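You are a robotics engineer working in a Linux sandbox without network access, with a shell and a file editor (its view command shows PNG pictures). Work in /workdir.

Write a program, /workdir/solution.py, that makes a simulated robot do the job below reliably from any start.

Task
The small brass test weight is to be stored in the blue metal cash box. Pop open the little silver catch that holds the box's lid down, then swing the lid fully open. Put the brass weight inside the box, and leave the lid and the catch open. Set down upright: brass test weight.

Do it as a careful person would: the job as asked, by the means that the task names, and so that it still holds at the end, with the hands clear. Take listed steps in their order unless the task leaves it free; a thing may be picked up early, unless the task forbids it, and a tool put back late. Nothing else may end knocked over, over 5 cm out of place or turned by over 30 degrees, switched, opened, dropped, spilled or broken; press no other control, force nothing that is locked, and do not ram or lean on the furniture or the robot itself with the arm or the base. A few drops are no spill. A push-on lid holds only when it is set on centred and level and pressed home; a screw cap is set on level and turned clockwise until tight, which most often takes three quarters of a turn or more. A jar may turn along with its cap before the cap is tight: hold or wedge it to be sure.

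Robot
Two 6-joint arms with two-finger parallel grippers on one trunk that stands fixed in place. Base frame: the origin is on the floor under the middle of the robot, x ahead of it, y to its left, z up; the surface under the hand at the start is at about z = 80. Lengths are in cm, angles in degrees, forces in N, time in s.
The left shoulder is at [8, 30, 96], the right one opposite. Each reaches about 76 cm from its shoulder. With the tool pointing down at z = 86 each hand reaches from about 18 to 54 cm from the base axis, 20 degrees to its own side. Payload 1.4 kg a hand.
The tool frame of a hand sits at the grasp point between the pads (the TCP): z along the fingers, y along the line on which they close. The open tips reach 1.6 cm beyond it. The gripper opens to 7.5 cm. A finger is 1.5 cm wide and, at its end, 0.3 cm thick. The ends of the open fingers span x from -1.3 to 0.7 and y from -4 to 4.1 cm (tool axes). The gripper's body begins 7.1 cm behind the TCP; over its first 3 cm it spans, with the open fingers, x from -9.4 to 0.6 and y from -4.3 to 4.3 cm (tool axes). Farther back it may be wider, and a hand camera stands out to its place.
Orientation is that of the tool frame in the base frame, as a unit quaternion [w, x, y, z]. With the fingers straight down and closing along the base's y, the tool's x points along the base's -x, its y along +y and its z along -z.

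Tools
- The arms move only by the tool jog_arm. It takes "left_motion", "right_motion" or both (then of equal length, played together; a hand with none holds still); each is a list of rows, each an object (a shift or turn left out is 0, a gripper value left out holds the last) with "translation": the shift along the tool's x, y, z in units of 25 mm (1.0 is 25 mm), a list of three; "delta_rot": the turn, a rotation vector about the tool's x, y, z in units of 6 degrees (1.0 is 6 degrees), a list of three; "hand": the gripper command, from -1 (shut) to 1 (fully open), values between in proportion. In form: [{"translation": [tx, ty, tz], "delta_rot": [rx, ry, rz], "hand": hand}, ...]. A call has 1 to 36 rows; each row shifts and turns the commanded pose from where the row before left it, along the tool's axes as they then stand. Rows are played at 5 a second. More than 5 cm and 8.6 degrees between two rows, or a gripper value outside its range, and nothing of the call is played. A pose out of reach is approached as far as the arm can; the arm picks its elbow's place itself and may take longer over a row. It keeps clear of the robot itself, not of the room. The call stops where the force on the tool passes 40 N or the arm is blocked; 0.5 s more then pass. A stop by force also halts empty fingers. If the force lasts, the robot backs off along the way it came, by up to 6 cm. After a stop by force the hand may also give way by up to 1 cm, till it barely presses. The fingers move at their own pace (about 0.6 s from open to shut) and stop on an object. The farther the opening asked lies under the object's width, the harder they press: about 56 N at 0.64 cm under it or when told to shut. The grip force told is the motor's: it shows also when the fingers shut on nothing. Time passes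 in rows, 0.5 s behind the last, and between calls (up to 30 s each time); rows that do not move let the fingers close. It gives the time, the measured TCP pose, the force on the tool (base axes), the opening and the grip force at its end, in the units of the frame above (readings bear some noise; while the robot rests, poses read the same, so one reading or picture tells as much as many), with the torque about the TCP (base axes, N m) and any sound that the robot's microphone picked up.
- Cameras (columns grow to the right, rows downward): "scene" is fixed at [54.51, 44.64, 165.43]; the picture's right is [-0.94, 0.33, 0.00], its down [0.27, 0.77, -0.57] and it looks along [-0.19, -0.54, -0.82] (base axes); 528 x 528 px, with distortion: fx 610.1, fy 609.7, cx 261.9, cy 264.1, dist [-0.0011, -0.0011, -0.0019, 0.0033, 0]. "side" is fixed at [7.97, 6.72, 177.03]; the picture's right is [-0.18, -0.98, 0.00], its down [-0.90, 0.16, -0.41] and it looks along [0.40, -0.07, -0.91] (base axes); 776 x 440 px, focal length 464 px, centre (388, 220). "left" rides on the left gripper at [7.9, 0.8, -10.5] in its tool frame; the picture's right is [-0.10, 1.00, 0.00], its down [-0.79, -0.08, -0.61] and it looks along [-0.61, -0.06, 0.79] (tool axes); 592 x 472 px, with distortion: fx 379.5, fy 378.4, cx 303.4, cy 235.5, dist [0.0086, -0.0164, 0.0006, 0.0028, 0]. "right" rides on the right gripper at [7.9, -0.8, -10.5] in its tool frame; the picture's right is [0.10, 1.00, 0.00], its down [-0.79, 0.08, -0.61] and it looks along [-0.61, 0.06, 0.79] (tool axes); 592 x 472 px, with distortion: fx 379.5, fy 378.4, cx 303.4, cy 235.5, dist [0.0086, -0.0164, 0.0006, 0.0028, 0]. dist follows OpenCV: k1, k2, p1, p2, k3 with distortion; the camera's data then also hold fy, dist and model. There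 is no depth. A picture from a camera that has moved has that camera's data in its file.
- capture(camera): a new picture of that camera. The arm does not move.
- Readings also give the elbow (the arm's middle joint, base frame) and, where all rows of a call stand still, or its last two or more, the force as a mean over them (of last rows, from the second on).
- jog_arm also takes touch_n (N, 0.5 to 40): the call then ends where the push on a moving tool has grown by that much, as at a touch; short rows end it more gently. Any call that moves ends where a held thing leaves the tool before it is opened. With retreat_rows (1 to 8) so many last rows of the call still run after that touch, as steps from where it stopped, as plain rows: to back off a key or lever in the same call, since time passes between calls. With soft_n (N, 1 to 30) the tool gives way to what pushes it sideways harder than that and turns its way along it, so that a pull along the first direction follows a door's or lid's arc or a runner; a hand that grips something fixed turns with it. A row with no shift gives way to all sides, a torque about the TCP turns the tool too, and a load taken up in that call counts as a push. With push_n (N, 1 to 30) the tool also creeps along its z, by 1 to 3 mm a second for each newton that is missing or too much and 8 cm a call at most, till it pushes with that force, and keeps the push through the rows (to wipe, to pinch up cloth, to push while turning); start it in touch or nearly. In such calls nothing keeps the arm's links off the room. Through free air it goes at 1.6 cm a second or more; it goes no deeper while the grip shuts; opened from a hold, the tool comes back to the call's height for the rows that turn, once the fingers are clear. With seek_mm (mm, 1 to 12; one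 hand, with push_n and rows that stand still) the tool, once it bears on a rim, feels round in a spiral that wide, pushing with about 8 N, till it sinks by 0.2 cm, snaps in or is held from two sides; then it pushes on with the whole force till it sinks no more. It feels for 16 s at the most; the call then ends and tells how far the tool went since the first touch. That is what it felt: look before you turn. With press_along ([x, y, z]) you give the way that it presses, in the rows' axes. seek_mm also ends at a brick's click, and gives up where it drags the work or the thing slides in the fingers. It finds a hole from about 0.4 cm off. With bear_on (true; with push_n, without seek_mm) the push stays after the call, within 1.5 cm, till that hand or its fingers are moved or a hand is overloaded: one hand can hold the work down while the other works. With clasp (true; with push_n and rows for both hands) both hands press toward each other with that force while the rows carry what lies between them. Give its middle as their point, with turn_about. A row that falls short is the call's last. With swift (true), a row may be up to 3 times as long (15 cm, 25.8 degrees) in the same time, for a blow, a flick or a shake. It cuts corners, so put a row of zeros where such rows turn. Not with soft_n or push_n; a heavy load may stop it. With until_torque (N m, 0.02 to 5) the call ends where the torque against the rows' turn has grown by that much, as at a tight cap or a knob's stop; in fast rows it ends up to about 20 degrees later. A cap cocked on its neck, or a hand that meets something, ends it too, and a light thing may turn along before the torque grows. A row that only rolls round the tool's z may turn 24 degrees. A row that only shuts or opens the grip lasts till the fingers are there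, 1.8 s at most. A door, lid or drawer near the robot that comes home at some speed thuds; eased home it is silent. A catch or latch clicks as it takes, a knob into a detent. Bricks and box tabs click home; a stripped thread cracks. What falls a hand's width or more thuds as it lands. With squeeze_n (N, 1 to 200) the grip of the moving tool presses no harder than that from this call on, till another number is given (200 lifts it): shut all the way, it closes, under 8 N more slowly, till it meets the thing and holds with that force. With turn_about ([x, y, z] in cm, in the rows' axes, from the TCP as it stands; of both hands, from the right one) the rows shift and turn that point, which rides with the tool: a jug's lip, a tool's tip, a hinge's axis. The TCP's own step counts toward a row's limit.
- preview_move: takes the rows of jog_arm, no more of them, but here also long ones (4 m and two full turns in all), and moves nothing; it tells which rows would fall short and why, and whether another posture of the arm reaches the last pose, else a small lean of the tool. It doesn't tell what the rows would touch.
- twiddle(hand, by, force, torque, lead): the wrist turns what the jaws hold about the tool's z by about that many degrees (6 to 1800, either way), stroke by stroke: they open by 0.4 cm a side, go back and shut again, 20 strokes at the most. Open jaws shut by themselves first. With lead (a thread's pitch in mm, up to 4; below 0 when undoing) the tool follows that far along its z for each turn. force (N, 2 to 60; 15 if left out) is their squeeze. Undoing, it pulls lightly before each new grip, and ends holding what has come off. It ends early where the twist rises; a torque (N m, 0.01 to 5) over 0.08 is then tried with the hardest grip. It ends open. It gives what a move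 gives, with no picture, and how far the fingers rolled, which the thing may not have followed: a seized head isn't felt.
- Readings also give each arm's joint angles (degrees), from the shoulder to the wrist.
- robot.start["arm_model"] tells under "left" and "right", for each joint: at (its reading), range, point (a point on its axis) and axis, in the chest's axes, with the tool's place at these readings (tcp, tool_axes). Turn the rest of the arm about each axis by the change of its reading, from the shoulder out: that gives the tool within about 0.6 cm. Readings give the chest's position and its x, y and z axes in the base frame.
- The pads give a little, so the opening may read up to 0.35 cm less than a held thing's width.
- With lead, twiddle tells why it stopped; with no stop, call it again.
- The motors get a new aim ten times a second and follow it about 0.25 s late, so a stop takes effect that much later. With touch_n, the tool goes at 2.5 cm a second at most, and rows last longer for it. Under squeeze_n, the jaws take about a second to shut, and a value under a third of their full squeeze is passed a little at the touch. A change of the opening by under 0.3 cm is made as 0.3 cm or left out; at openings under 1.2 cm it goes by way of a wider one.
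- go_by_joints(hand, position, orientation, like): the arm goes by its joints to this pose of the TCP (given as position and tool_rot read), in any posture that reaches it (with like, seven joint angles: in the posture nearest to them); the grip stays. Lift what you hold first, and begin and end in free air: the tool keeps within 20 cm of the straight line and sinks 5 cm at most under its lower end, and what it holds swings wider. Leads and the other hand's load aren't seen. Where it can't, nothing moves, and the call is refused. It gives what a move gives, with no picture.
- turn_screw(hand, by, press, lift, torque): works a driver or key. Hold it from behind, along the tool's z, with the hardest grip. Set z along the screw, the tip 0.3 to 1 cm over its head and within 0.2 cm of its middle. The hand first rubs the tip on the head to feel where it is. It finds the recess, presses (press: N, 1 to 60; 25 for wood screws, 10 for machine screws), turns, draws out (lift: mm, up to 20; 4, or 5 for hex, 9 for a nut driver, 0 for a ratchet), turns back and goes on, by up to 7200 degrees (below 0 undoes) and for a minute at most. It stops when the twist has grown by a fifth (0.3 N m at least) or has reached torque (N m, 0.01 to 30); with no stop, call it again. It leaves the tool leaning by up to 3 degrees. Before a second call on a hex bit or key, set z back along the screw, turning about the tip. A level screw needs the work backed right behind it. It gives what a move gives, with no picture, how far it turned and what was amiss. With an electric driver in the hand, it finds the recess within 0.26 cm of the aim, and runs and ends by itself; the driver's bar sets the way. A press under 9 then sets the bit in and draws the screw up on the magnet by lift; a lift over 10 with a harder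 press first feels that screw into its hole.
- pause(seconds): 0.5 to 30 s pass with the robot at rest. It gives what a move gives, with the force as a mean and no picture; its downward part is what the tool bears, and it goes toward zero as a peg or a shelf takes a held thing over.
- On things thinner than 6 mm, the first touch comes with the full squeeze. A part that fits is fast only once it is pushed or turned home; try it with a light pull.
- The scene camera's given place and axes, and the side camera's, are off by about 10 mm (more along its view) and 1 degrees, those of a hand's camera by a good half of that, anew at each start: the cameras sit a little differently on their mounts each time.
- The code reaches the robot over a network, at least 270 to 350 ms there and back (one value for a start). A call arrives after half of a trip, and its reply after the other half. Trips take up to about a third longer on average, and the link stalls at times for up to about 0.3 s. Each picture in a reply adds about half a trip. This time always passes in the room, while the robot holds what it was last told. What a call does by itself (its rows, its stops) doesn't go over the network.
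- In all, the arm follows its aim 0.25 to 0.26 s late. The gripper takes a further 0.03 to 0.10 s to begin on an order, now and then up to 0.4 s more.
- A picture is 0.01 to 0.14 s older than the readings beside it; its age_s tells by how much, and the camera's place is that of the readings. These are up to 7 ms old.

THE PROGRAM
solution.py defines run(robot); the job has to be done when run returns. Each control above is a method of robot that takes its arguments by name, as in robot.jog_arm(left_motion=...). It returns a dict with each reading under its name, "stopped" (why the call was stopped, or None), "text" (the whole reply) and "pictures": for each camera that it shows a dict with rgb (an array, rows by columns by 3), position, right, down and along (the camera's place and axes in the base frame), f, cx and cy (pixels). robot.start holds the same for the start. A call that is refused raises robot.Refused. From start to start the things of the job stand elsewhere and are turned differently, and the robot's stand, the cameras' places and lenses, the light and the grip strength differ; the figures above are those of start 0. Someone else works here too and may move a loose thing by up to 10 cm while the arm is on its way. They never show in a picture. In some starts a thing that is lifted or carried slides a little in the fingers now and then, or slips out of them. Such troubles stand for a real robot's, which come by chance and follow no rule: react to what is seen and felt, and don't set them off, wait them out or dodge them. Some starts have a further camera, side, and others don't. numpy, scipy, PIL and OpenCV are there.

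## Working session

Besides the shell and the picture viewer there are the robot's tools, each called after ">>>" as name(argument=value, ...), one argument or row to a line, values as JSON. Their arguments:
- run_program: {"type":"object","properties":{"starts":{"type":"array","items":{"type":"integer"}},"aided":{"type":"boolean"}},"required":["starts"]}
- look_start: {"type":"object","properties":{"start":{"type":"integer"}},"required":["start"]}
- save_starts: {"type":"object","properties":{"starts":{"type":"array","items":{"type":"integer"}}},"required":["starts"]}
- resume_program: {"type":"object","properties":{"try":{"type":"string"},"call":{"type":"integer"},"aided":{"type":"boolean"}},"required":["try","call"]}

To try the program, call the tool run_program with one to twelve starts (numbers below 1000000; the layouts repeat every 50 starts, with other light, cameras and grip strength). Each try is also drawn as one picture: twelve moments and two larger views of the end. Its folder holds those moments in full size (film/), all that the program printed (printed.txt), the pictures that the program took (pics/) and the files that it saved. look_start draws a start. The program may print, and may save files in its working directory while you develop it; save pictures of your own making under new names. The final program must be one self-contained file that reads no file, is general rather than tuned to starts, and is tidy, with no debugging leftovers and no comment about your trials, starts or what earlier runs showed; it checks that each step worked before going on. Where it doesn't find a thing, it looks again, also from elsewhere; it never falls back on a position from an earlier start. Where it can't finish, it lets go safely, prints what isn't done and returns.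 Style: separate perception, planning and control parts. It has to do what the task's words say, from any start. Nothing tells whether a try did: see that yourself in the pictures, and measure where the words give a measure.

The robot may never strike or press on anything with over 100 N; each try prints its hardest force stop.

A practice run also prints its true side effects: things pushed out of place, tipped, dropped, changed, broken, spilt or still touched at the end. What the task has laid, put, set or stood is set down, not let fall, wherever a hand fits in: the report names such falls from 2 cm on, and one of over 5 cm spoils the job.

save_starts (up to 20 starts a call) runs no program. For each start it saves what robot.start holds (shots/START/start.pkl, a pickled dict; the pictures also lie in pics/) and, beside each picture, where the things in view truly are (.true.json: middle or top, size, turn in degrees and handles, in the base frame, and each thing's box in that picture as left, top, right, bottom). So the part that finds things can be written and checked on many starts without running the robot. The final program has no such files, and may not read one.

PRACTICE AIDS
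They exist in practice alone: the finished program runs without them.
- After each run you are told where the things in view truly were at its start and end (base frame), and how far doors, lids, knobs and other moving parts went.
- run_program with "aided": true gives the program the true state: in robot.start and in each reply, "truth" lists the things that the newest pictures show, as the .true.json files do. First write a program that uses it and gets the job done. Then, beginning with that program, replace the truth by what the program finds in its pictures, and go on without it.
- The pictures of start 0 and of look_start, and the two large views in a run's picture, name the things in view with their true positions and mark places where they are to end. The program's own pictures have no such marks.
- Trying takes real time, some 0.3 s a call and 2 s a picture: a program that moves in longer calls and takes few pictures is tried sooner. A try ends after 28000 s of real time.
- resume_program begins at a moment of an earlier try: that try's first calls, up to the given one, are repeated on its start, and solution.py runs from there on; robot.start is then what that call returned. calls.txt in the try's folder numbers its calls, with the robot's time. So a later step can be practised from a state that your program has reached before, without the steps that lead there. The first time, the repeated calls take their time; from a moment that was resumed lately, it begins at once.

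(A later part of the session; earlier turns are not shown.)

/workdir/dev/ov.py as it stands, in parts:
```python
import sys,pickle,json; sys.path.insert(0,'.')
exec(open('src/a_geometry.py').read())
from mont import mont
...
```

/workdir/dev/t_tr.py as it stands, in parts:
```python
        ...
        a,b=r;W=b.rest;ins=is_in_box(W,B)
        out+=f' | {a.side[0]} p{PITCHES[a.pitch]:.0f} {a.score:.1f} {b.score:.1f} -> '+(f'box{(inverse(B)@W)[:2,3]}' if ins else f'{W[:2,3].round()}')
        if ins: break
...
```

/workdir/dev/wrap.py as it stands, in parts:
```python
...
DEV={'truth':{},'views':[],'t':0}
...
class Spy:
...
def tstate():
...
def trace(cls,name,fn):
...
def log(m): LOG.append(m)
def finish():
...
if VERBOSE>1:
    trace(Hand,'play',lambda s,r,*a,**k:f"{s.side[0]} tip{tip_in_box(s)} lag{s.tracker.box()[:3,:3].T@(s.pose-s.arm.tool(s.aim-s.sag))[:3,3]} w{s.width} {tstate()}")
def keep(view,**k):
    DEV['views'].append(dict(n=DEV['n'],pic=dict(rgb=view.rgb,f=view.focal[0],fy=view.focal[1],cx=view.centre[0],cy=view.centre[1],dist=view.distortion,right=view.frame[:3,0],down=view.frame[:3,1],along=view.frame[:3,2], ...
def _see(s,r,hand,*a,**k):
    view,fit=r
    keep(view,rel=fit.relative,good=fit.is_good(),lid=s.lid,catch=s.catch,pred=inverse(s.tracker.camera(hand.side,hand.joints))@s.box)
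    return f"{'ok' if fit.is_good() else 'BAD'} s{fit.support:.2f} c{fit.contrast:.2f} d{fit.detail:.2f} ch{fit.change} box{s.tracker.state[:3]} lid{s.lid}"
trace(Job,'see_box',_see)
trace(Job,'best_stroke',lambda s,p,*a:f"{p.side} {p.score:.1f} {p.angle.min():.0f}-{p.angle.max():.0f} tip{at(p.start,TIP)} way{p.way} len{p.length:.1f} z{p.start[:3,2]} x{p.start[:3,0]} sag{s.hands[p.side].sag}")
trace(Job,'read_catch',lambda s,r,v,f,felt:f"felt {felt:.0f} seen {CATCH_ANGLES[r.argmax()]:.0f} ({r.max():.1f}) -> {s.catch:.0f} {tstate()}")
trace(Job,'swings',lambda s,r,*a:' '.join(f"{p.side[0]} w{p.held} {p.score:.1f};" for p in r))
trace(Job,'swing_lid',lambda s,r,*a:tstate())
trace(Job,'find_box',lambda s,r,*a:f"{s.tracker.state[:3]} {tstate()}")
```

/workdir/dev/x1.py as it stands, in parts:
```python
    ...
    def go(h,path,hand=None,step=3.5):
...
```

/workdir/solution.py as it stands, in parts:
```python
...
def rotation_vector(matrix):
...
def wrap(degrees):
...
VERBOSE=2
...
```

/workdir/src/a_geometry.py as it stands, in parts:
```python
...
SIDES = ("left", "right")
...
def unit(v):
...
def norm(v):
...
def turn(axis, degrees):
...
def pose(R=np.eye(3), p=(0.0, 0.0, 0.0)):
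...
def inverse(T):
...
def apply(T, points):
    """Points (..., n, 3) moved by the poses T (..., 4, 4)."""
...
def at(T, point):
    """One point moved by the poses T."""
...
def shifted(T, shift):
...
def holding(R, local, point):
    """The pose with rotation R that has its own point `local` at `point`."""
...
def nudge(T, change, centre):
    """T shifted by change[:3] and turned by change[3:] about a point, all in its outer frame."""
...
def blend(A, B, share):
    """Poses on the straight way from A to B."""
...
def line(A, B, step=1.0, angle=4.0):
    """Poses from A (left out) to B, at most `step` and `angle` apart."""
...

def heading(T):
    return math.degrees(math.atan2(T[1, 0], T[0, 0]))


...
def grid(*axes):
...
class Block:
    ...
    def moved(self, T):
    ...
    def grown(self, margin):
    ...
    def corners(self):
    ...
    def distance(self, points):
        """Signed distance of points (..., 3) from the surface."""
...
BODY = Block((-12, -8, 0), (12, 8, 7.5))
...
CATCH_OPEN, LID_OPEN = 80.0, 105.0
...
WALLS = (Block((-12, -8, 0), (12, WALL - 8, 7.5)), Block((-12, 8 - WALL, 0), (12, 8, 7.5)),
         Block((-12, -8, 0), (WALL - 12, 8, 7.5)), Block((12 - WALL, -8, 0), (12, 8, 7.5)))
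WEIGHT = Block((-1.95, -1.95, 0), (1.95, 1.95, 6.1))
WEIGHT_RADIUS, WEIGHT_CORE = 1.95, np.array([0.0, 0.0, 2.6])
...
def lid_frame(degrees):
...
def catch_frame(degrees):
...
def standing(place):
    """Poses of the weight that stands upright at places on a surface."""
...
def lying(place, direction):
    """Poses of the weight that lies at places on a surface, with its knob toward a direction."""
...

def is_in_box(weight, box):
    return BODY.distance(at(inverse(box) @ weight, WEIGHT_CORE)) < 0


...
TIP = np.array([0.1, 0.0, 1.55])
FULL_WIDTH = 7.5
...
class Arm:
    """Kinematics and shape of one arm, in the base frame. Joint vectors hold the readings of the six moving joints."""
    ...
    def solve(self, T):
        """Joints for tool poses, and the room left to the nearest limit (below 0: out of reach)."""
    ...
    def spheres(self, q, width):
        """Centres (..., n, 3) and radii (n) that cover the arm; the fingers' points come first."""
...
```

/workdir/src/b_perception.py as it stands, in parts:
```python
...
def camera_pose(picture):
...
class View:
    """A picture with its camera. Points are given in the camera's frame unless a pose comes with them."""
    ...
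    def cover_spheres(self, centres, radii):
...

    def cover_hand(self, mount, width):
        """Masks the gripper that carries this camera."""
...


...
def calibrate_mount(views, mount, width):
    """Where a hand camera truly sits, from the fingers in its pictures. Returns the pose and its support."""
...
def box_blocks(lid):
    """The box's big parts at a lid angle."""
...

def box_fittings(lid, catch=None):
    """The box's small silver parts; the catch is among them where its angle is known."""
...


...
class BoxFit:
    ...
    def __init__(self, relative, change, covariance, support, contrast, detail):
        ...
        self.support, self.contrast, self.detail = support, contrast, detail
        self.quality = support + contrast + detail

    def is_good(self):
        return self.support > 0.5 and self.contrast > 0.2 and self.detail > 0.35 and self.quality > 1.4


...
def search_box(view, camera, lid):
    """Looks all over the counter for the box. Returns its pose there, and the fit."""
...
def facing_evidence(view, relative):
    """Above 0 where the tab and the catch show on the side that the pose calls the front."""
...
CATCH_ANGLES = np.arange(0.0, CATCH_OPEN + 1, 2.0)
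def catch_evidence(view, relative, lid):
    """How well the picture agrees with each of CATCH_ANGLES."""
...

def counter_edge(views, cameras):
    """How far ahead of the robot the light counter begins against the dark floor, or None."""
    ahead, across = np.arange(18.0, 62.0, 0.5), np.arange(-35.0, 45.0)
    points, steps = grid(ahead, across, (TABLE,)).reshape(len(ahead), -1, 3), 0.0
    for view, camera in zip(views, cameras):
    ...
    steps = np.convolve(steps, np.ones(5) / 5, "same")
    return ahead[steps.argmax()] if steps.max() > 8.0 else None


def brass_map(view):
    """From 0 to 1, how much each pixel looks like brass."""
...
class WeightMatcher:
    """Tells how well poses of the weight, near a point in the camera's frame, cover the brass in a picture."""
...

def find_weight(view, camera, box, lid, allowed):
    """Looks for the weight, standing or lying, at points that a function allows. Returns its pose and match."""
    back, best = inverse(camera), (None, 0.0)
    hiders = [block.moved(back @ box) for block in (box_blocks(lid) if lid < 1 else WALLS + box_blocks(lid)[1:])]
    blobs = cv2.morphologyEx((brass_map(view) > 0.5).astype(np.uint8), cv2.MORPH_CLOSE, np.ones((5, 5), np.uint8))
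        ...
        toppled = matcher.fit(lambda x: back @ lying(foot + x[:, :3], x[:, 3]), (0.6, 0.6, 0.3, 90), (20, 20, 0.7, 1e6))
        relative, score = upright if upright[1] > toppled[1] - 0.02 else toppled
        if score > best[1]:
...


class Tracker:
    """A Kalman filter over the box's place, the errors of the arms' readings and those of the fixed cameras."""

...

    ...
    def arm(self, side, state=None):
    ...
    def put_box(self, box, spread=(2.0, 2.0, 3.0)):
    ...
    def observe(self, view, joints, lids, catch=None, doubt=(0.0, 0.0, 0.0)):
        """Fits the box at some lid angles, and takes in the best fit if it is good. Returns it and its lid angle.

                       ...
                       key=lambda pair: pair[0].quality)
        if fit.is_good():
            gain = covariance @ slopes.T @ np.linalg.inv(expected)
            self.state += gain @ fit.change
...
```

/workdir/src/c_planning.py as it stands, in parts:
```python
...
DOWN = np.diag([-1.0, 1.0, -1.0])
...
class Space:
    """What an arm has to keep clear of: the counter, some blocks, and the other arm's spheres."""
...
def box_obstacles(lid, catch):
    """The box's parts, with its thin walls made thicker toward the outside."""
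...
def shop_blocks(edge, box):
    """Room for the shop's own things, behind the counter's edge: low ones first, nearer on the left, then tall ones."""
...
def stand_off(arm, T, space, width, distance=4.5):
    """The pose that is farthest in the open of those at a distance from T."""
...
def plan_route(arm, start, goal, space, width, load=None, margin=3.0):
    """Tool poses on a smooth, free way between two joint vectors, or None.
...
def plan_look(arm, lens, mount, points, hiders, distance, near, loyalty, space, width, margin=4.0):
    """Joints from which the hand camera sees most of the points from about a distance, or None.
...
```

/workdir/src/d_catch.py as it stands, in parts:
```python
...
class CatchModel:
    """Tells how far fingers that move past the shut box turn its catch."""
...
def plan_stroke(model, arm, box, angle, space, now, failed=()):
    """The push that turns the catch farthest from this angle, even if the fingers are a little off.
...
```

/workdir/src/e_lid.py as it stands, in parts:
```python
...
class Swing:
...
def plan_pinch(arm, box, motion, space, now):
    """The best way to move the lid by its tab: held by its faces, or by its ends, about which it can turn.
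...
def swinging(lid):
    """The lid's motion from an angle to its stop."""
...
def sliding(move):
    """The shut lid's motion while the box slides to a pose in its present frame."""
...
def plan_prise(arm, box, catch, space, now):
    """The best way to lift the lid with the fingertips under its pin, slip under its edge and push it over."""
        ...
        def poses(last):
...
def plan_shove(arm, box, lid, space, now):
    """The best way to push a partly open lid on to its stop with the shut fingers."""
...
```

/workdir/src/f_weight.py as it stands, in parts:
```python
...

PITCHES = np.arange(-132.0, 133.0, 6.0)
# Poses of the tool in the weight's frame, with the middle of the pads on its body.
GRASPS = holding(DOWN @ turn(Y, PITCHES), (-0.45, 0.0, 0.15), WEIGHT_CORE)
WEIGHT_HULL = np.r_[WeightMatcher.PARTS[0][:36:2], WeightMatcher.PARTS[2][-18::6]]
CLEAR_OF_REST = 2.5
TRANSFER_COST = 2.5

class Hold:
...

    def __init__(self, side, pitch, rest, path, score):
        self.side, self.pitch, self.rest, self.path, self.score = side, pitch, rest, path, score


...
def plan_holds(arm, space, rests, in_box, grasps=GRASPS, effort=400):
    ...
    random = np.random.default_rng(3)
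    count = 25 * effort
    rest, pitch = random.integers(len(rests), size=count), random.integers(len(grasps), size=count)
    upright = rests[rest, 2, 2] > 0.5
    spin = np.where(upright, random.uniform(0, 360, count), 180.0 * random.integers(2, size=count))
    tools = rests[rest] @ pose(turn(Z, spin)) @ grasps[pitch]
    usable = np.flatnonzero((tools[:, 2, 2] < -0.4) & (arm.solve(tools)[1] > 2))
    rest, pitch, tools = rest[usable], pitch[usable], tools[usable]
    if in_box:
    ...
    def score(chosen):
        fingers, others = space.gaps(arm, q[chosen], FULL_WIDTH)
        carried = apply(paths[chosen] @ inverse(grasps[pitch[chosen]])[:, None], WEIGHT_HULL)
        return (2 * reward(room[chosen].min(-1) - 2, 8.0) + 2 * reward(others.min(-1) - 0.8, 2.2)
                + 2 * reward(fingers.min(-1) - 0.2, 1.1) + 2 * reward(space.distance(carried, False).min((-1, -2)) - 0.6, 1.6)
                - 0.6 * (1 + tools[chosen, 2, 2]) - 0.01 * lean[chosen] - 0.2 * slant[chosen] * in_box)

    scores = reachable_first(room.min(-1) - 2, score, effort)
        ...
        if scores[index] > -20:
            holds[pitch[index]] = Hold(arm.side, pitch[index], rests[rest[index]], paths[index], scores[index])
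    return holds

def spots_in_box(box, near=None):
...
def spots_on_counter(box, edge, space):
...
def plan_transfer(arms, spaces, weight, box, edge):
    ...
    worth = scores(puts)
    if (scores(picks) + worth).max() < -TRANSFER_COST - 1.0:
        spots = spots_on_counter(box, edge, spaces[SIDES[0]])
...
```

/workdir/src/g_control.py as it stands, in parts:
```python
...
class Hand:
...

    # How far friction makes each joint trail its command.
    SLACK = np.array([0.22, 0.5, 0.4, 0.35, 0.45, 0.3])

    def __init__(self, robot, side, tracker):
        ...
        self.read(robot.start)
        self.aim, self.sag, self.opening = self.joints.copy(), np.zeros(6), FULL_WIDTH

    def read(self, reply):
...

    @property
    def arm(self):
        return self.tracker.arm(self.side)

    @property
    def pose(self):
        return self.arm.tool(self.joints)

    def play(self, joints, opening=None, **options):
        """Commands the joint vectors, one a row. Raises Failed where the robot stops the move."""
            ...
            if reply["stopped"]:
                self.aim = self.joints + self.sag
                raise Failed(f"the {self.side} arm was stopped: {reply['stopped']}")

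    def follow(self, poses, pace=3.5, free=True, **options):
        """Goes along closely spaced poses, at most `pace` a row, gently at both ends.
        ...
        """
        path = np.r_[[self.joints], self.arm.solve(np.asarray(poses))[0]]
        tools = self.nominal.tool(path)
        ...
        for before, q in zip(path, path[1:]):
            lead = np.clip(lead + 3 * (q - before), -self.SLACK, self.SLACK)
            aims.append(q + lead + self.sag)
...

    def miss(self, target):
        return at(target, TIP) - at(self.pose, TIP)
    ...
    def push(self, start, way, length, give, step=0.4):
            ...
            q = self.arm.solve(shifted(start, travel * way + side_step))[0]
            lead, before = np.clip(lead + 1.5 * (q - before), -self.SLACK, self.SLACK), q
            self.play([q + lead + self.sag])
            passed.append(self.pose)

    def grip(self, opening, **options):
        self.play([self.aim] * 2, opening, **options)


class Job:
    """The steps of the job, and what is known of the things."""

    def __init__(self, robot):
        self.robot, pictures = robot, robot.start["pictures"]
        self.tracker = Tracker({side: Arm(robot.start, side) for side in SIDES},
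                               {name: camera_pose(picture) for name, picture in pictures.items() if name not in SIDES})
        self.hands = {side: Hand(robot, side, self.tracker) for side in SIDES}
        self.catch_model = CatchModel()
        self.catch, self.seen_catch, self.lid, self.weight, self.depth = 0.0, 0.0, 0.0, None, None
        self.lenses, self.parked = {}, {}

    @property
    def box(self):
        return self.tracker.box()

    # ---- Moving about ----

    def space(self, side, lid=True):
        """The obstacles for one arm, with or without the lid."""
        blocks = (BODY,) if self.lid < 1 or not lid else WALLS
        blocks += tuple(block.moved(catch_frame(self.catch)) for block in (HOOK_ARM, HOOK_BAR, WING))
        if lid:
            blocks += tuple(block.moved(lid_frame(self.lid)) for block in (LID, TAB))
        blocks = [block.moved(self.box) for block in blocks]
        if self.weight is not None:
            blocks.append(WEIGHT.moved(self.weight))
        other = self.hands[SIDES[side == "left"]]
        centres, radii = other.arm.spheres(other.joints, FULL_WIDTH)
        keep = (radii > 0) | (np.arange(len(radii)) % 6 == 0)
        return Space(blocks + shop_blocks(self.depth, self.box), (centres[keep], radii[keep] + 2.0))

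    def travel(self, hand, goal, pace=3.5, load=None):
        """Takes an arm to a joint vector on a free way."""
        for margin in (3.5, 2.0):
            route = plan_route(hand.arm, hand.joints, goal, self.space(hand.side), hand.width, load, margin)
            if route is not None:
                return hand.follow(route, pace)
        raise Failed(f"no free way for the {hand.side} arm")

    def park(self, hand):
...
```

```bash
cd /workdir && python3 - <<'EOF'
p='src/f_weight.py'; s=open(p).read()
a=s.index('PITCHES ='); b=s.index('WEIGHT_HULL')
s=s[:a]+'''BODY_PITCHES, KNOB_PITCHES = np.arange(-132.0, 133.0, 6.0), np.arange(-66.0, -47.0, 3.0)
# Poses of the tool in the weight's frame: with the pads on its body, or on its knob for the longest reach.
GRASPS = np.r_[holding(DOWN @ turn(Y, BODY_PITCHES), (-0.45, 0.0, 0.15), WEIGHT_CORE),
               holding(DOWN @ turn(Y, KNOB_PITCHES), (0.15, 0.0, 0.7), (0.0, 0.0, 5.75))]
'''+s[b:]
s=s.replace("TRANSFER_COST = 2.5","TRANSFER_COST = 1.8")
s=s.replace('''    def __init__(self, side, pitch, rest, path, score):
        self.side, self.pitch, self.rest, self.path, self.score = side, pitch, rest, path, score
''','''    def __init__(self, side, grasp, rest, path, score):
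        self.side, self.grasp, self.rest, self.path, self.score = side, grasp, rest, path, score
''')
s=s.replace("rest, pitch = random.integers","rest, grasp = random.integers").replace("@ grasps[pitch]","@ grasps[grasp]")
s=s.replace("rest, pitch, tools = rest[usable], pitch[usable], tools[usable]","rest, grasp, tools = rest[usable], grasp[usable], tools[usable]")
s=s.replace("inverse(grasps[pitch[chosen]])","inverse(grasps[grasp[chosen]])")
s=s.replace("holds[pitch[index]] = Hold(arm.side, pitch[index], rests","holds[grasp[index]] = Hold(arm.side, grasps[grasp[index]], rests")
s=s.replace("- 0.01 * lean[chosen] - 0.2 * slant[chosen] * in_box)","- 0.01 * lean[chosen] - 0.2 * slant[chosen] * in_box\n                - 1.0 * (grasps[grasp[chosen], 2, 3] > 4.5))")
s=s.replace("    count = 25 * effort\n","    count = 40 * effort\n")
s=s.replace("    usable = np.flatnonzero((tools[:, 2, 2] < -0.4) & (arm.solve(tools)[1] > 2))\n","    usable = np.flatnonzero(tools[:, 2, 2] < -0.4)\n    usable = usable[arm.solve(tools[usable])[1] > 2][:3 * effort]\n")
s=s.replace("if (scores(picks) + worth).max() < -TRANSFER_COST - 1.0:","if (scores(picks) + worth).max() < -TRANSFER_COST - 0.6:")
open(p,'w').write(s)

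p='src/b_perception.py'; s=open(p).read()
s=s.replace('''    def cover_hand(self, mount, width):''','''    def cover_brass(self):
        self.free &= 1 - cv2.dilate(cv2.morphologyEx((brass_map(self) > 0.5).astype(np.uint8), cv2.MORPH_OPEN,
                                                     np.ones((5, 5), np.uint8)), np.ones((11, 11), np.uint8))

    def cover_hand(self, mount, width):''')
s=s.replace('''def counter_edge(views, cameras):
    """How far ahead of the robot the light counter begins against the dark floor, or None."""
    ahead, across = np.arange(18.0, 62.0, 0.5), np.arange(-35.0, 45.0)
''','''def counter_edge(views, cameras, box):
    """How far ahead of the robot the light counter begins against the dark floor; at the latest, it does at the box."""
    ahead, across = box[0, 3] + np.arange(-32.0, -3.0, 0.5), np.arange(-35.0, 45.0)
''')
s=s.replace("return ahead[steps.argmax()] if steps.max() > 8.0 else None","return ahead[steps.argmax()] if steps.max() > 6.0 else apply(box, BODY.corners())[:, 0].min()")
s=s.replace('''def find_weight(view, camera, box, lid, allowed):
    """Looks for the weight, standing or lying, at points that a function allows. Returns its pose and match."""
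    back, best = inverse(camera), (None, 0.0)
''','''def find_weight(view, camera, box, lid, allowed, bias):
    """Looks for the weight at points that a function allows. Returns its pose and match.

    It is taken to stand unless lying matches better by `bias`.
    """
    back, best = inverse(camera), (None, 0.0)
''')
s=s.replace("upright[1] > toppled[1] - 0.02","upright[1] > toppled[1] - bias")
s=s.replace('''class Tracker:
''','''def find_load(view, mount, grasp):
    """The pose of the tool in the frame of the weight that it holds, starting from a guess, and the match."""
    guess, back = inverse(grasp), inverse(mount)
    centre = at(guess, WEIGHT_CORE)
    matcher = WeightMatcher(view, at(back, centre), ())
    relative, score = matcher.fit(lambda x: back @ nudge(guess, np.c_[x[:, :3], 0 * x[:, 3], x[:, 3], 0 * x[:, 3]], centre),
                                  (0.5, 0.1, 0.5, 8.0), (0.7, 0.2, 0.7, 10.0))
    return inverse(mount @ relative), score


class Tracker:
''')
s=s.replace('''        if fit.is_good():
            gain''','''        fit.surprise = math.sqrt(fit.change @ np.linalg.solve(expected, fit.change))
        if fit.is_good():
            gain''')
s=s.replace('''        self.quality = support + contrast + detail

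    def is_good(self):
        return self.support > 0.5 and self.contrast > 0.2 and self.detail > 0.35 and self.quality > 1.4
''','''        self.quality, self.surprise = support + contrast + detail, 0.0

    def is_good(self):
        return (self.support > 0.5 and self.contrast > 0.2 and self.detail > 0.35
                and self.quality > 1.4 + 0.1 * max(self.surprise - 3.0, 0.0))
''')
open(p,'w').write(s)

p='src/g_control.py'; s=open(p).read()
a=s.index('class Job:')
head=s[:a]
head=head.replace('''    # How far friction makes each joint trail its command.
    SLACK = np.array([0.22, 0.5, 0.4, 0.35, 0.45, 0.3])
''','''    # How far friction makes each joint trail its command as a rule, and how far it may be driven against a load.
    SLACK = np.array([0.22, 0.5, 0.4, 0.35, 0.45, 0.3])
    MOST_STRAIN = np.array([2.0, 3.0, 3.5, 5.0, 5.0, 6.0])
''')
head=head.replace('''        self.aim, self.sag, self.opening = self.joints.copy(), np.zeros(6), FULL_WIDTH
''','''        self.aim, self.opening = self.joints.copy(), FULL_WIDTH
        self.slack, self.sag, self.strain = self.SLACK.copy(), np.zeros(6), np.zeros(6)
''')
head=head.replace('''    def play(self''','''    @property
    def offset(self):
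        """What is added to the joints' commands for the arm's own weight and for its load."""
        return self.sag + self.strain

    def play(self''')
head=head.replace("self.aim = self.joints + self.sag\n","self.aim = self.joints + self.offset\n")
a=head.index('    def follow('); b=head.index('        path = np.r_[[self.joints]')
head=head[:a]+'''    def follow(self, poses, pace=3.5, loaded=False):
        """Goes along closely spaced poses, at most `pace` a row, gently at both ends.

        Where it ends tells of the load, or else of the joints' sag and friction.
        """
'''+head[b:]
a=head.index('            lead = np.clip(lead + 3 *'); b=head.index('    def miss(')
head=head[:a]+'''            lead = np.clip(lead + 3 * (q - before), -self.slack, self.slack)
            aims.append(q + lead + self.offset)
        self.play(aims)
        error, way = path[-1] - self.joints, np.sign(lead) * (np.abs(lead) > 0.9 * self.slack)
        if loaded:
            self.strain = np.clip(self.strain + 0.7 * error, -self.MOST_STRAIN, self.MOST_STRAIN)
        else:
            self.sag += 0.25 * np.clip(error, -1, 1) * np.abs(way)
            if pace <= 1.5:
                self.slack = np.clip(self.slack + 0.3 * way * np.clip(error, -1, 1), 0.5 * self.SLACK, 2.5 * self.SLACK)

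    def lead(self):
        """How far the command is ahead of each joint for its friction."""
        return np.clip(self.aim - self.joints - self.offset, -self.slack, self.slack)

    def move(self, target, pace=1.5):
        self.follow(line(self.pose, target, 0.5), pace)

    def work(self, poses, stretch=3.0, pace=1.2, tolerance=0.25):
        """Goes along poses with a load, which it learns stretch by stretch, and presses on to the last one."""
        length = norm(np.diff(at(poses, TIP), axis=0)).sum()
        for part in np.array_split(poses, min(len(poses), math.ceil(length / stretch + 0.01))):
            self.follow(part, pace, True)
        for _ in range(3):
            if norm(self.miss(poses[-1])) > tolerance:
                self.follow(poses[-1:], pace, True)

    def aim_for(self, goal):
        """The command that brings the joints from rest to a goal near by."""
        error, lead = goal - self.joints, self.aim - self.joints - self.offset
        way = np.sign(error) * (np.abs(error) > 0.15)
        lead = np.where((way != 0) & (way * lead < 0.6 * self.slack), 0.6 * way * self.slack, lead)
        return goal + np.clip(lead, -3.5 * self.SLACK, 3.5 * self.SLACK) + self.offset

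'''+head[b:]
head=head.replace("np.clip(lead + 1.5 * (q - before), -self.SLACK, self.SLACK), q\n            self.play([q + lead + self.sag])","np.clip(lead + 1.5 * (q - before), -self.slack, self.slack), q\n            self.play([q + lead + self.offset])")
head=head.replace('''    def grip(self, opening, **options):
        self.play([self.aim] * 2, opening, **options)
''','''    def grip(self, opening, squeeze=200):
        self.play([self.aim] * 2, opening, squeeze_n=squeeze)

    def relax(self):
        """Stops pressing and bearing."""
        self.strain = np.zeros(6)
        self.play([self.joints + self.sag] * 2)
''')
open(p,'w').write(head.rstrip()+'\n')

open('src/h_job.py','w').write('''

class Job:
    """The steps of the job, and what is known of the things."""

    def __init__(self, robot):
        self.robot, pictures = robot, robot.start["pictures"]
        self.tracker = Tracker({side: Arm(robot.start, side) for side in SIDES},
                               {name: camera_pose(picture) for name, picture in pictures.items() if name not in SIDES})
        self.hands = {side: Hand(robot, side, self.tracker) for side in SIDES}
        self.catch_model, self.lenses, self.parked = CatchModel(), {}, {}
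        self.catch, self.seen_catch, self.lid, self.edge = 0.0, 0.0, 0.0, None
        self.weight, self.carrier, self.grasp = None, None, None
        self.set_down, self.dropped, self.drags, self.failed_strokes = False, False, 0, []

    @property
    def box(self):
        return self.tracker.box()

    # ---- Moving about ----

    def space(self, side, lid=True, weight=True, box=None):
        """The obstacles for one arm, with or without the lid and the weight, and maybe with the box elsewhere."""
        box = self.box if box is None else box
        blocks = [block.moved(box) for block in box_obstacles(self.lid if lid else None, self.catch)]
        if weight and self.weight is not None:
            blocks.append(WEIGHT.moved(self.weight))
        other = self.hands[SIDES[side == "left"]]
        centres, radii = other.arm.spheres(self.parked[other.side] if self.is_parked(self.hands[side]) else other.joints,
                                           FULL_WIDTH)
        keep = (radii > 0) | (np.arange(len(radii)) % 6 == 0)
        return Space(blocks + shop_blocks(self.edge, box), (centres[keep], radii[keep] + 2.0))

    def travel(self, hand, goal):
        """Takes an arm to a joint vector on a free way."""
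        load = apply(inverse(self.grasp), WEIGHT_HULL) if hand is self.carrier else None
        for margin in (3.5, 2.0):
            route = plan_route(hand.arm, hand.joints, goal, self.space(hand.side), hand.width, load, margin)
            if route is not None:
                return hand.follow(route) if load is None else hand.follow(route, 2.5, True)
        raise Failed(f"there is no free way for the {hand.side} arm")

    def is_parked(self, hand):
        return norm(hand.joints - self.parked[hand.side]) < 6

    def park(self, hand):
        if not self.is_parked(hand):
            self.travel(hand, self.parked[hand.side])

    def use(self, side):
        """The hand of that side, with the other one out of its way."""
        self.park(self.hands[SIDES[side == "left"]])
        return self.hands[side]

    # ---- Looking ----

    def camera(self, name):
        return self.tracker.camera(name, self.hands[name].joints if name in self.hands else None)

    def view(self, name):
        """A new picture, with the robot masked out."""
        view = View(self.robot.capture(camera=name)["pictures"][name], name)
        for hand in self.hands.values():
            if hand.side == name:
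                view.cover_hand(self.tracker.mounts[name], hand.width)
            else:
                centres, radii = hand.arm.spheres(hand.joints, hand.width)
                view.cover_spheres(apply(inverse(self.camera(name)), centres), radii + 1.0)
        return view

    def get_ready(self):
        """Lifts both hands out of the way and finds where their cameras sit."""
        for side, hand in self.hands.items():
            views = [View(self.robot.start["pictures"][side], side)]
            mount = inverse(hand.reading) @ views[0].frame
            outward = np.sign(hand.pose[1, 3])
            raised = shifted(hand.pose, 9.0 * Z)
            rest = pose(turn(Z, 25.0 * outward) @ turn(Y, -15.0) @ DOWN, (29.0, 42.0 * outward, 103.0))
            for target, pace in ((raised, 1.5), (rest, 3.5)):
                hand.move(target, pace)
                views.append(View(self.robot.capture(camera=side)["pictures"][side], side))
            self.tracker.mounts[side] = calibrate_mount(views, mount, hand.width)[0]
            self.lenses[side], self.parked[side] = views[-1], hand.joints

    def lens(self, hand):
        lens = self.lenses[hand.side]
        lens.free[:] = 1
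        lens.cover_hand(self.tracker.mounts[hand.side], hand.width)
        return lens

    def find_box(self):
        """Looks for the box anywhere with the fixed cameras."""
        views = [self.view(name) for name in self.tracker.fixed]
        found = []
        for lid in (self.lid, LID_OPEN if self.lid < 50 else 0.0, 70.0, 35.0):
            found += [(view, lid) + search_box(view, self.camera(view.name), lid) for view in views]
            _, self.lid, box, fit = max(found, key=lambda entry: entry[3].quality)
            if self.catch < 20 or fit.quality > 1.9:
                break
        if not fit.is_good():
            raise Failed("the box was not found")
        if self.lid < 1:
            votes = [facing_evidence(view, fit.relative) * np.sign(other[:3, 0] @ box[:3, 0]) for view, lid, other, fit in found
                     if lid < 1 and fit.is_good() and norm(other[:3, 3] - box[:3, 3]) < 7]
            box = box @ pose(turn(Z, 180.0 * (sum(votes) < 0)))
        self.tracker.put_box(box)
        for view in views:
            self.tracker.observe(view, None, (self.lid,))
        if self.edge is None:
            self.edge = counter_edge(views, [self.camera(view.name) for view in views], self.box)

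    def find_weight(self):
        """Looks for the weight anywhere on the free part of the counter, or in the box, with the fixed cameras."""
        def allowed(points):
            return (points[:, 0] > self.edge - 4) & (points[:, 0] < self.edge + 38) & (np.abs(points[:, 1]) < 60)

        found = [find_weight(self.view(name), self.camera(name), self.box, self.lid, allowed, 0.03 if self.dropped else 0.2)
                 for name in self.tracker.fixed]
        weight, match = max(found, key=lambda pair: pair[1])
        self.weight = weight if match > 0.62 else None

    def see_box(self, hand, lids=None, doubt=(0.05, 0.05, 0.2)):
        """Looks at the box from where the hand is. Returns the picture and the fit."""
        view = self.view(hand.side)
        view.cover_brass()
        for spread in (doubt, (1.5, 1.5, 4.0), (4.0, 4.0, 8.0)):
            fit, lid = self.tracker.observe(view, hand.joints, lids or (self.lid,), self.seen_catch, spread)
            if fit.is_good():
                self.lid = lid
                break
        return view, fit

    def see_weight(self, hand, reach=12.0):
        """Looks for the weight near where it was, from where the hand is. Returns its pose or None."""
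        centre = at(self.weight, WEIGHT_CORE)
        weight, match = find_weight(self.view(hand.side), self.camera(hand.side), self.box, self.lid,
                                    lambda points: norm(points - centre) < reach, 0.01 if self.dropped else 0.1)
        return weight if match > 0.62 else None

    def look_at(self, hand, points, distance, near, loyalty):
        """Takes a hand to where its camera sees some points."""
        hiders = [block.moved(self.box).grown(-0.15) for block in solid_parts(self.lid)]
        goal = plan_look(hand.arm, self.lens(hand), self.tracker.mounts[hand.side], points, hiders, distance,
                         near, loyalty, self.space(hand.side), hand.width)
        if goal is None:
            raise Failed(f"the {hand.side} hand has no place to look from")
        self.travel(hand, goal)

    def survey_box(self, hand, near, loyalty=0.02, lids=None, doubt=(0.05, 0.05, 0.2)):
        """Looks at the whole box and its catch, from a posture like `near`."""
        catch = apply(catch_frame(self.catch), [(0.5, -8.7, 8.8), (-1.2, -8.9, 8.8), (0, -10.4, 6.1), (0, -10.4, 3.5)])
        rim = np.r_[grid((-12, -6, 6, 12), (-8,), (8.2,)), grid((-12, 12), (-3, 8), (8.2,))]
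        if self.lid < 1:
            self.look_at(hand, apply(self.box, np.r_[rim, [(0, 8, 8.2)], catch]), 24.0, near, loyalty)
        else:
            top = apply(lid_frame(self.lid), grid((-12.2, 0, 12.2), (-8.2,), (7.8,)))
            self.look_at(hand, apply(self.box, np.r_[rim, top, catch[:2]]), 34.0, near, loyalty)
        view, fit = self.see_box(hand, lids, doubt)
        if not fit.is_good():
            raise Failed("the box is not where it was")
        return view, fit

    def get_to_know(self, hand, near):
        """Has a hand look at the box if it has not done so yet, which tells the errors of its readings."""
        if hand.side not in self.tracker.last_joints:
            self.survey_box(hand, hand.arm.solve(near)[0])

    def approach(self, hand, hover):
        """Takes a hand to a pose in the box's frame from the open, looking at the box from there and again on arrival.

        Returns the pose in the open, in the box's frame.
        """
        box = self.box
        outside = stand_off(hand.arm, box @ hover, self.space(hand.side), hand.width)
        self.travel(hand, hand.arm.solve(outside)[0])
        self.see_box(hand)
        self.expect_box(box)
        hand.move(self.box @ hover)
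        self.see_box(hand)
        self.expect_box(box)
        return inverse(box) @ outside

    def expect_box(self, box):
        if norm(apply(self.box, BODY.corners()) - apply(box, BODY.corners())).max() > 2.0:
            raise Failed("the box has moved")

    # ---- The catch ----

    def best_stroke(self, sides, angle, box=None):
        return max((plan_stroke(self.catch_model, self.hands[side].arm, self.box if box is None else box, angle,
                                self.space(side, box=box), self.hands[side].joints, self.failed_strokes) for side in sides),
                   key=lambda stroke: stroke.score)

    def push_catch(self, hand, stroke):
        """Makes a stroke and looks how far it has turned the catch."""
        before = self.catch
        outside = self.approach(hand, stroke.hover)
        passed, _ = hand.push(self.box @ stroke.start, self.box[:3, :3] @ stroke.way, stroke.length + 0.15,
                              1.5 + 1.3 * min(stroke.way[2], 0.0) ** 2)
        self.catch, self.seen_catch = self.catch_model.follow(before, inverse(self.box) @ passed), None
        hand.move(self.box @ stroke.hover, 1.0)
        hand.move(self.box @ outside)
        self.read_catch(*self.survey_box(hand, hand.joints, doubt=(0.5, 0.5, 1.5)))
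        self.failed_strokes = self.failed_strokes + [stroke] if self.catch < before + 8 else []

    def read_catch(self, view, fit):
        evidence = catch_evidence(view, fit.relative, self.lid)
        self.catch = CATCH_ANGLES[(evidence - np.minimum(((CATCH_ANGLES - self.catch) / 25) ** 2, 1)).argmax()]
        self.seen_catch = self.catch if evidence.max() > 4 else None
        return evidence

    def open_catch(self):
        if self.catch > 75 or self.lid > 0:
            return
        side = self.bring_within_reach()
        hand = self.use(side)
        hand.grip(0.0, 15)
        self.read_catch(*self.survey_box(hand, hand.arm.solve(self.box @ self.best_stroke([side], self.catch).hover)[0]))
        for _ in range(8):
            if self.catch > 75 or (self.catch > 69 and len(self.failed_strokes) > 1):
                return
            stroke = self.best_stroke([side], self.catch)
            if stroke.score < -20:
                break
            self.push_catch(hand, stroke)
        raise Failed("the catch does not open")

    # ---- The lid ----

    def best_swing(self, sides, box=None):
        box, found = self.box if box is None else box, []
        for side in sides:
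            hand, space = self.hands[side], self.space(side, lid=False, box=box)
            found += [plan_pinch(hand.arm, box, swinging(self.lid), space, hand.joints),
                      plan_shove(hand.arm, box, self.lid, space, hand.joints) if self.lid > 20
                      else plan_prise(hand.arm, box, max(self.catch, 60.0), space, hand.joints)]
        return max((swing for swing in found if swing), key=lambda swing: swing.score)

    def swing(self, hand, swing, squeeze):
        """Moves the lid, and maybe the box with it, in a planned way."""
        hand.grip(swing.opening, squeeze)
        self.approach(hand, swing.hover)
        box = self.box
        hover, start = box @ swing.hover, box @ swing.legs[0][0]
        hand.settle(hover, 0.2, 3)
        if swing.opening:
            hand.move(start, 0.8)
            hand.settle(start, 0.2)
            hand.grip(0.0, squeeze)
            if abs(hand.width - swing.held) > 0.45:
                raise Failed("the tab was missed")
        else:
            way = (start - hover)[:3, 3]
            hand.push(hover, unit(way), norm(way), 0.9)
        for leg in swing.legs:
            hand.work(box @ leg, *((3.0, 1.2) if leg is swing.legs[-1] else (1.0, 0.5)))
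        hand.relax()
        hand.grip(swing.opening)
        hand.move(box @ swing.leave)

    def open_lid(self):
        for _ in range(5):
            if self.lid > 100:
                return
            swing = self.best_swing(SIDES)
            hand = self.use(swing.side)
            if hand.side not in self.tracker.last_joints:
                self.get_to_know(hand, self.box @ swing.hover)
                swing = self.best_swing([hand.side])
            if swing.score < -20:
                break
            self.swing(hand, swing, 15)
            self.lid = LID_OPEN
            self.read_lid(hand)
        raise Failed("the lid does not open")

    def read_lid(self, hand):
        self.survey_box(hand, hand.joints, 0.004, (LID_OPEN, 101.0, 97.0, 92.0, 85.0, 0.0), (0.7, 0.7, 2.0))

    # ---- The box's place ----

    def ease(self, box, sides=SIDES):
        """How well the hands can finish the catch and swing the lid with the box at a pose, and the hand for the catch."""
        stroke = self.best_stroke(sides, 52.0, box)
        return stroke.score + self.best_swing(SIDES, box).score, stroke.side

    def bring_within_reach(self):
        """Draws the box a little nearer and turns it if the catch or the lid is hard to reach. Returns the catch's hand."""
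        best, side = self.ease(self.box)
        if best > -4.2 or self.drags > 1:
            return side
        chosen = None
        for other, yaw in [(other, yaw) for other in SIDES for yaw in (-25.0, 25.0, -45.0, 45.0)]:
            nearer = 4.0 * unit((self.hands[other].arm.base - self.box[:3, 3]) * (1, 1, 0))
            goal = shifted(self.box @ pose(turn(Z, yaw)), nearer)
            way = blend(self.box, goal, np.linspace(0.2, 1, 5))
            if goal[0, 3] < self.edge + 7.5 or (self.weight is not None and min(
                    BODY.moved(box).distance(at(self.weight, WEIGHT_CORE)) for box in way) < 6):
                continue
            score = self.ease(goal, [other])[0] - 0.5 - 2.0 * (abs(yaw) > 30)
            if score > best:
                drag = self.best_drag(goal, SIDES)
                if score + 0.5 * drag.score > best:
                    best, side, chosen = score + 0.5 * drag.score, other, (goal, drag)
        if chosen:
            self.drag_box(*chosen)
        return side

    def best_drag(self, goal, sides):
        return max((plan_pinch(self.hands[side].arm, self.box, sliding(inverse(self.box) @ goal), self.space(side, lid=False),
                               self.hands[side].joints) for side in sides), key=lambda drag: drag.score)

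    def drag_box(self, goal, drag):
        """Slides the shut box to a pose by its tab."""
        hand, move = self.use(drag.side), inverse(self.box) @ goal
        self.get_to_know(hand, self.box @ drag.hover)
        self.swing(hand, self.best_drag(self.box @ move, [hand.side]), 45)
        self.drags += 1
        self.tracker.state[:3] += np.r_[self.box[:2, :3] @ move[:3, 3], heading(move)]
        self.survey_box(hand, hand.joints, doubt=(1.2, 1.2, 5.0))

    # ---- The weight ----

    def pick_up(self, hand, hold):
        """Grasps the weight, looking at it on the way down, and lifts it."""
        hand.grip(FULL_WIDTH)
        self.travel(hand, hand.arm.solve(hold.path[-1])[0])
        path = hold.path
        for stop in (1, 0):
            seen = self.see_weight(hand)
            if seen is None and not stop:
                break
            if seen is None:
                raise Failed("the weight is not where it was")
            move, self.weight = rest_change(hold.rest, seen), seen
            if norm(at(move @ hold.path[0], TIP) - at(path[0], TIP)) > 3.0 or seen[:3, 2] @ hold.rest[:3, 2] < 0.9:
                raise Failed("the weight has moved")
            path = move @ hold.path
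            hand.follow(through([hand.pose] + list(path[stop:-1 if stop else 1][::-1])), 1.2)
        hand.settle(path[0], 0.2, 3)
        hand.grip(0.0, 50)
        if not 1.0 < hand.width < 4.4:
            raise Failed("the weight was missed")
        self.carrier, self.grasp, self.weight, self.set_down = hand, hold.grasp, None, False
        hand.work(through(path[:2]), 1.5, 0.8)
        hand.work(through(path[1:]), 4.0, 1.5, 0.5)

    def see_load(self, hand):
        """Looks how the weight sits in the fingers."""
        grasp, match = find_load(self.view(hand.side), self.tracker.mounts[hand.side], self.grasp)
        if hand.width < 0.8:
            raise Failed("the weight has slipped out of the fingers")
        return grasp, match

    def put_down(self, hand, hold):
        """Carries the weight over its place, lowers it till the surface bears it, and lets go."""
        box = self.box
        self.travel(hand, hand.arm.solve(hold.path[-1])[0])
        hand.work(hold.path[-1:], tolerance=0.4)
        path = hold.path
        if is_in_box(hold.rest, box):
            self.see_box(hand)
            self.expect_box(box)
            path = self.box @ inverse(box) @ path
        self.see_load(hand)
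        hand.work(through(path[:0:-1]), 3.0, 1.0, 0.35)
        _, left = hand.push(path[1], -Z, CLEAR_OF_REST + 2.0, 1.3)
        if left < 0.3:
            raise Failed("the weight met no surface")
        hand.relax()
        self.carrier, self.weight = None, path[0] @ inverse(self.grasp)
        hand.grip(FULL_WIDTH)
        self.set_down = True
        hand.follow(through([hand.pose] + list(path[1:])), 1.2)

    def is_stored(self):
        return self.set_down and self.weight is not None and self.weight[2, 2] > 0.9 and is_in_box(self.weight, self.box)

    def store_weight(self):
        for _ in range(5):
            if self.is_stored():
                return
            plan = plan_transfer({side: hand.arm for side, hand in self.hands.items()},
                                 {side: self.space(side, weight=False) for side in SIDES}, self.weight, self.box, self.edge)
            if plan is None:
                raise Failed("the weight is out of reach")
            hand = self.use(plan[0].side)
            self.get_to_know(hand, plan[1].path[-1])
            self.pick_up(hand, plan[0])
            self.put_down(hand, plan[1])
            self.weight = self.see_weight(hand)
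''')
p='src/a_geometry.py'; s=open(p).read()
s=s.replace('''def heading(T):''','''def through(poses, step=0.5):
    """Closely spaced poses on straight ways through some poses."""
    return np.concatenate([[poses[0]]] + [line(A, B, step) for A, B in zip(poses, poses[1:])])


def heading(T):''')
s=s.replace('''def is_in_box(''','''def rest_change(before, after):
    """The shift, and for a lying weight the turn on its surface, that takes it from one pose at rest to another."""
    headings = [math.degrees(math.atan2(T[1, 2], T[0, 2])) for T in (before, after)]
    spin = headings[1] - headings[0] if max(before[2, 2], after[2, 2]) < 0.5 else 0.0
    return holding(turn(Z, spin), at(before, WEIGHT_CORE), at(after, WEIGHT_CORE))


def is_in_box(''')
open(p,'w').write(s)
p='src/b_perception.py'; s=open(p).read()
s=s.replace('''def box_fittings(''','''def solid_parts(lid):
    """The parts of the box that hide things."""
    return box_blocks(lid) if lid < 1.0 else WALLS + box_blocks(lid)[1:]


def box_fittings(''')
s=s.replace("for block in (box_blocks(lid) if lid < 1 else WALLS + box_blocks(lid)[1:])]","for block in solid_parts(lid)]")
open(p,'w').write(s)
p='dev/t_tr.py'; s=open(p).read()
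s=s.replace("p{PITCHES[a.pitch]:.0f}","p{math.degrees(math.atan2(-a.grasp[0,2],-a.grasp[2,2])):.0f}{\"K\"*int(a.grasp[2,3]>4.5)}")
open(p,'w').write(s)
EOF
python3 dev/t_tr.py 24 29 37 5 33 30
```

```text
24 [ 61. -12.]   67 | l p-60K -2.5 -1.8 -> box[5.5 1. ] 3.9s
29 [ 58. -12.]   20 | l p-48K -1.2 -1.3 -> box[3.5 0. ] 4.4s
37 [49.  5.] -152 | l p-54K -1.3 -1.2 -> box[-0.5 -1. ] 3.7s
 5 [61. -4.]   72 | l p-42 -0.6 -1.5 -> box[3.5 0.5] 2.9s
33 [57. -7.]    4 | l p-51K -1.2 -1.2 -> box[ 5. -1.] 3.5s
30 [ 50. -23.]   43 | r p-42 -0.6 -1.5 -> box[3.5 0.5] 2.8s
```

```bash
cd /workdir && python3 - <<'EOF'
p='src/f_weight.py'; s=open(p).read()
s=s.replace("- 1.0 * (grasps[grasp[chosen], 2, 3] > 4.5))","- 2.2 * (grasps[grasp[chosen], 2, 3] > 4.5))")
open(p,'w').write(s)
p='src/h_job.py'; s=open(p).read()
a=s.index('    def is_stored(')
s=s[:a]+'''    def place_for_load(self):
        """The best hold to put the carried weight down: in the box, or else on the counter."""
        arm, space = self.carrier.arm, self.space(self.carrier.side)
        spots = spots_on_counter(self.box, self.edge, space)
        for rests, in_box, least in ((spots_in_box(self.box), True, -3.5), (standing(spots), False, -20),
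                                     (np.concatenate([lying(spots, way) for way in range(0, 360, 45)]), False, -20)):
            hold = plan_holds(arm, space, rests, in_box, self.grasp[None], 600)[0]
            if hold and hold.score > least - 2.2 * (self.grasp[2, 3] > 4.5):
                return hold
        raise Failed("there is no place for the weight")

    def check_weight(self, hand):
        """Looks for the weight that has been put down, from above if it does not show from where the hand is."""
        seen = self.see_weight(hand)
        if seen is None or seen[2, 2] < 0.5:
            self.look_at(hand, apply(self.weight, WEIGHT_HULL), 24.0, hand.joints, 0.004)
            seen = self.see_weight(hand, 25.0)
        if seen is None:
            raise Failed("the weight is not where it was put")
        self.weight, self.dropped = seen, seen[2, 2] < 0.5

    def is_stored(self):
        return self.set_down and self.weight is not None and self.weight[2, 2] > 0.9 and is_in_box(self.weight, self.box)

    def store_weight(self):
        for _ in range(5):
            if self.is_stored():
                return
            if self.carrier:
                hand, place = self.carrier, self.place_for_load()
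            else:
                if self.weight is None:
                    raise Failed("the weight was not found")
                plan = plan_transfer({side: hand.arm for side, hand in self.hands.items()},
                                     {side: self.space(side, weight=False) for side in SIDES}, self.weight, self.box, self.edge)
                if plan is None:
                    raise Failed("the weight is out of reach")
                hand, place = self.use(plan[0].side), plan[1]
                self.get_to_know(hand, place.path[-1])
                self.pick_up(hand, plan[0])
            self.put_down(hand, place)
            self.check_weight(hand)

    # ---- Before, between and after the steps ----

    def back_off(self, hand):
        """Lets go of the box and moves a hand a little into the open."""
        if hand is self.carrier and hand.width < 0.8:
            self.carrier, self.dropped = None, True
        if hand is self.carrier:
            return hand.work(through([hand.pose, stand_off(hand.arm, hand.pose, self.space(hand.side), hand.width, 3.0)]))
        if not self.is_parked(hand):
            hand.relax()
            if hand.opening < hand.width - 0.4:
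                hand.grip(min(FULL_WIDTH, hand.width + 3.0))
            hand.move(stand_off(hand.arm, hand.pose, self.space(hand.side), hand.width))

    def take_stock(self):
        """Takes the hands out of the way and finds the things anew."""
        if self.edge is not None:
            for hand in self.hands.values():
                self.back_off(hand)
            try:
                self.find_box()
            except Failed:
                pass
            for hand in self.hands.values():
                if hand is not self.carrier:
                    self.park(hand)
        self.find_box()
        if not self.carrier:
            self.find_weight()


def run(robot):
    job = Job(robot)
    job.get_ready()
    for _ in range(MOST_TRIES):
        try:
            job.take_stock()
            job.open_catch()
            job.open_lid()
            job.store_weight()
            for hand in job.hands.values():
                job.park(hand)
            return
        except (Failed, robot.Refused) as trouble:
            print(f"Trying again, as {trouble}.")
'''
s=s.replace("class Job:","MOST_TRIES = 4\n\n\nclass Job:")
open(p,'w').write(s)

p='dev/wrap.py'; s=open(p).read()
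a=s.index("def _see(")
s=s[:a]+'''def _see(s,r,hand,*a,**k):
    view,fit=r
    keep(view,rel=fit.relative,good=fit.is_good(),lid=s.lid,catch=s.catch,pred=inverse(s.tracker.camera(hand.side,hand.joints))@s.box,kind='box')
    if fit.is_good() and fit.surprise<3 and fit.quality>1.7 and VERBOSE<1: return
    return f"{'ok' if fit.is_good() else 'BAD'} s{fit.support:.2f} c{fit.contrast:.2f} d{fit.detail:.2f} sur{fit.surprise:.1f} box{s.tracker.state[:3]} lid{s.lid}"
trace(Job,'see_box',_see)
def _pc(s,r,hand,p): return f"{p.side} {p.score:.1f} {p.angle.min():.0f}-{p.angle.max():.0f} tip{at(p.start,TIP)} way{p.way} len{p.length:.1f} z{p.start[:3,2]} x{p.start[:3,0]} slack{hand.slack/hand.SLACK}"
if VERBOSE: trace(Job,'push_catch',_pc)
trace(Job,'read_catch',lambda s,r,v,f:f"seen {CATCH_ANGLES[r.argmax()]:.0f} ({r.max():.1f}) -> {s.catch:.0f} {tstate()}")
trace(Job,'swing',lambda s,r,hand,p,q:f"{p.side} w{p.held} legs{len(p.legs)} {p.score:.1f} {tstate()}")
trace(Job,'ease',lambda s,r,box,*a:f"{box[:2,3]} {heading(box):.0f} {r[0]:.1f} {r[1]}")
trace(Job,'read_lid',lambda s,r,*a:f"{s.lid} {tstate()}")
trace(Job,'find_box',lambda s,r,*a:f"{s.tracker.state[:3]} lid{s.lid} edge{s.edge:.1f} {tstate()}")
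def wstr(W): return 'None' if W is None else f"{at(W,(0,0,3.05))} up{W[2,2]:.0f}"
trace(Job,'find_weight',lambda s,r,*a:wstr(s.weight))
_fw=find_weight
def find_weight(view,camera,box,lid,*a):
    r=_fw(view,camera,box,lid,*a);keep(view,kind='weight',camera=camera,box=box,lid=lid,W=r[0],match=r[1])
    log(f"#{DEV.get('n')}  weight {view.name} {r[1]:.2f} {wstr(r[0])}");return r
_fl=find_load
def find_load(view,mount,grasp):
    r=_fl(view,mount,grasp);keep(view,kind='load',mount=mount,grasp=grasp,G=r[0],match=r[1])
    log(f"#{DEV.get('n')}  load {r[1]:.2f} shift{at(inverse(r[0]),WEIGHT_CORE)-at(inverse(grasp),WEIGHT_CORE)} turn{rotation_vector(r[0][:3,:3].T@grasp[:3,:3])} {tstate()}");return r
def hstr(h): return f"{h.side[0]} p{math.degrees(math.atan2(-h.grasp[0,2],-h.grasp[2,2])):.0f}{'K'*int(h.grasp[2,3]>4.5)} {h.score:.1f} {h.rest[:2,3]}"
trace(Job,'pick_up',lambda s,r,hand,h:f"{hstr(h)} w{hand.width} strain{hand.strain} {tstate()}")
trace(Job,'put_down',lambda s,r,hand,h:f"{hstr(h)} {tstate()}")
def print(*a): log(f"#{DEV.get('n')} PRINT "+' '.join(map(str,a))+' '+tstate())
_run=run
def run(robot):
    t=_time.time();robot=Spy(robot)
    try: _run(robot)
    except Exception: log(traceback.format_exc()[-900:])
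    log(f"END calls {DEV.get('n')} t{DEV['t']} cpu{_time.process_time():.0f} real{_time.time()-t:.0f} "+tstate());finish()
'''
s=s.replace("s.aim-s.sag","s.aim-s.offset")
open(p,'w').write(s)
EOF
cat > mk.sh <<'EOF'
#!/bin/bash
# usage: mk.sh verbose [devfile]
cd /workdir; (cat src/*.py; echo "VERBOSE=$1"; cat dev/wrap.py $2) > solution.py; python3 -c "import solution"
EOF
./mk.sh 2
```

```text
(no output)
```

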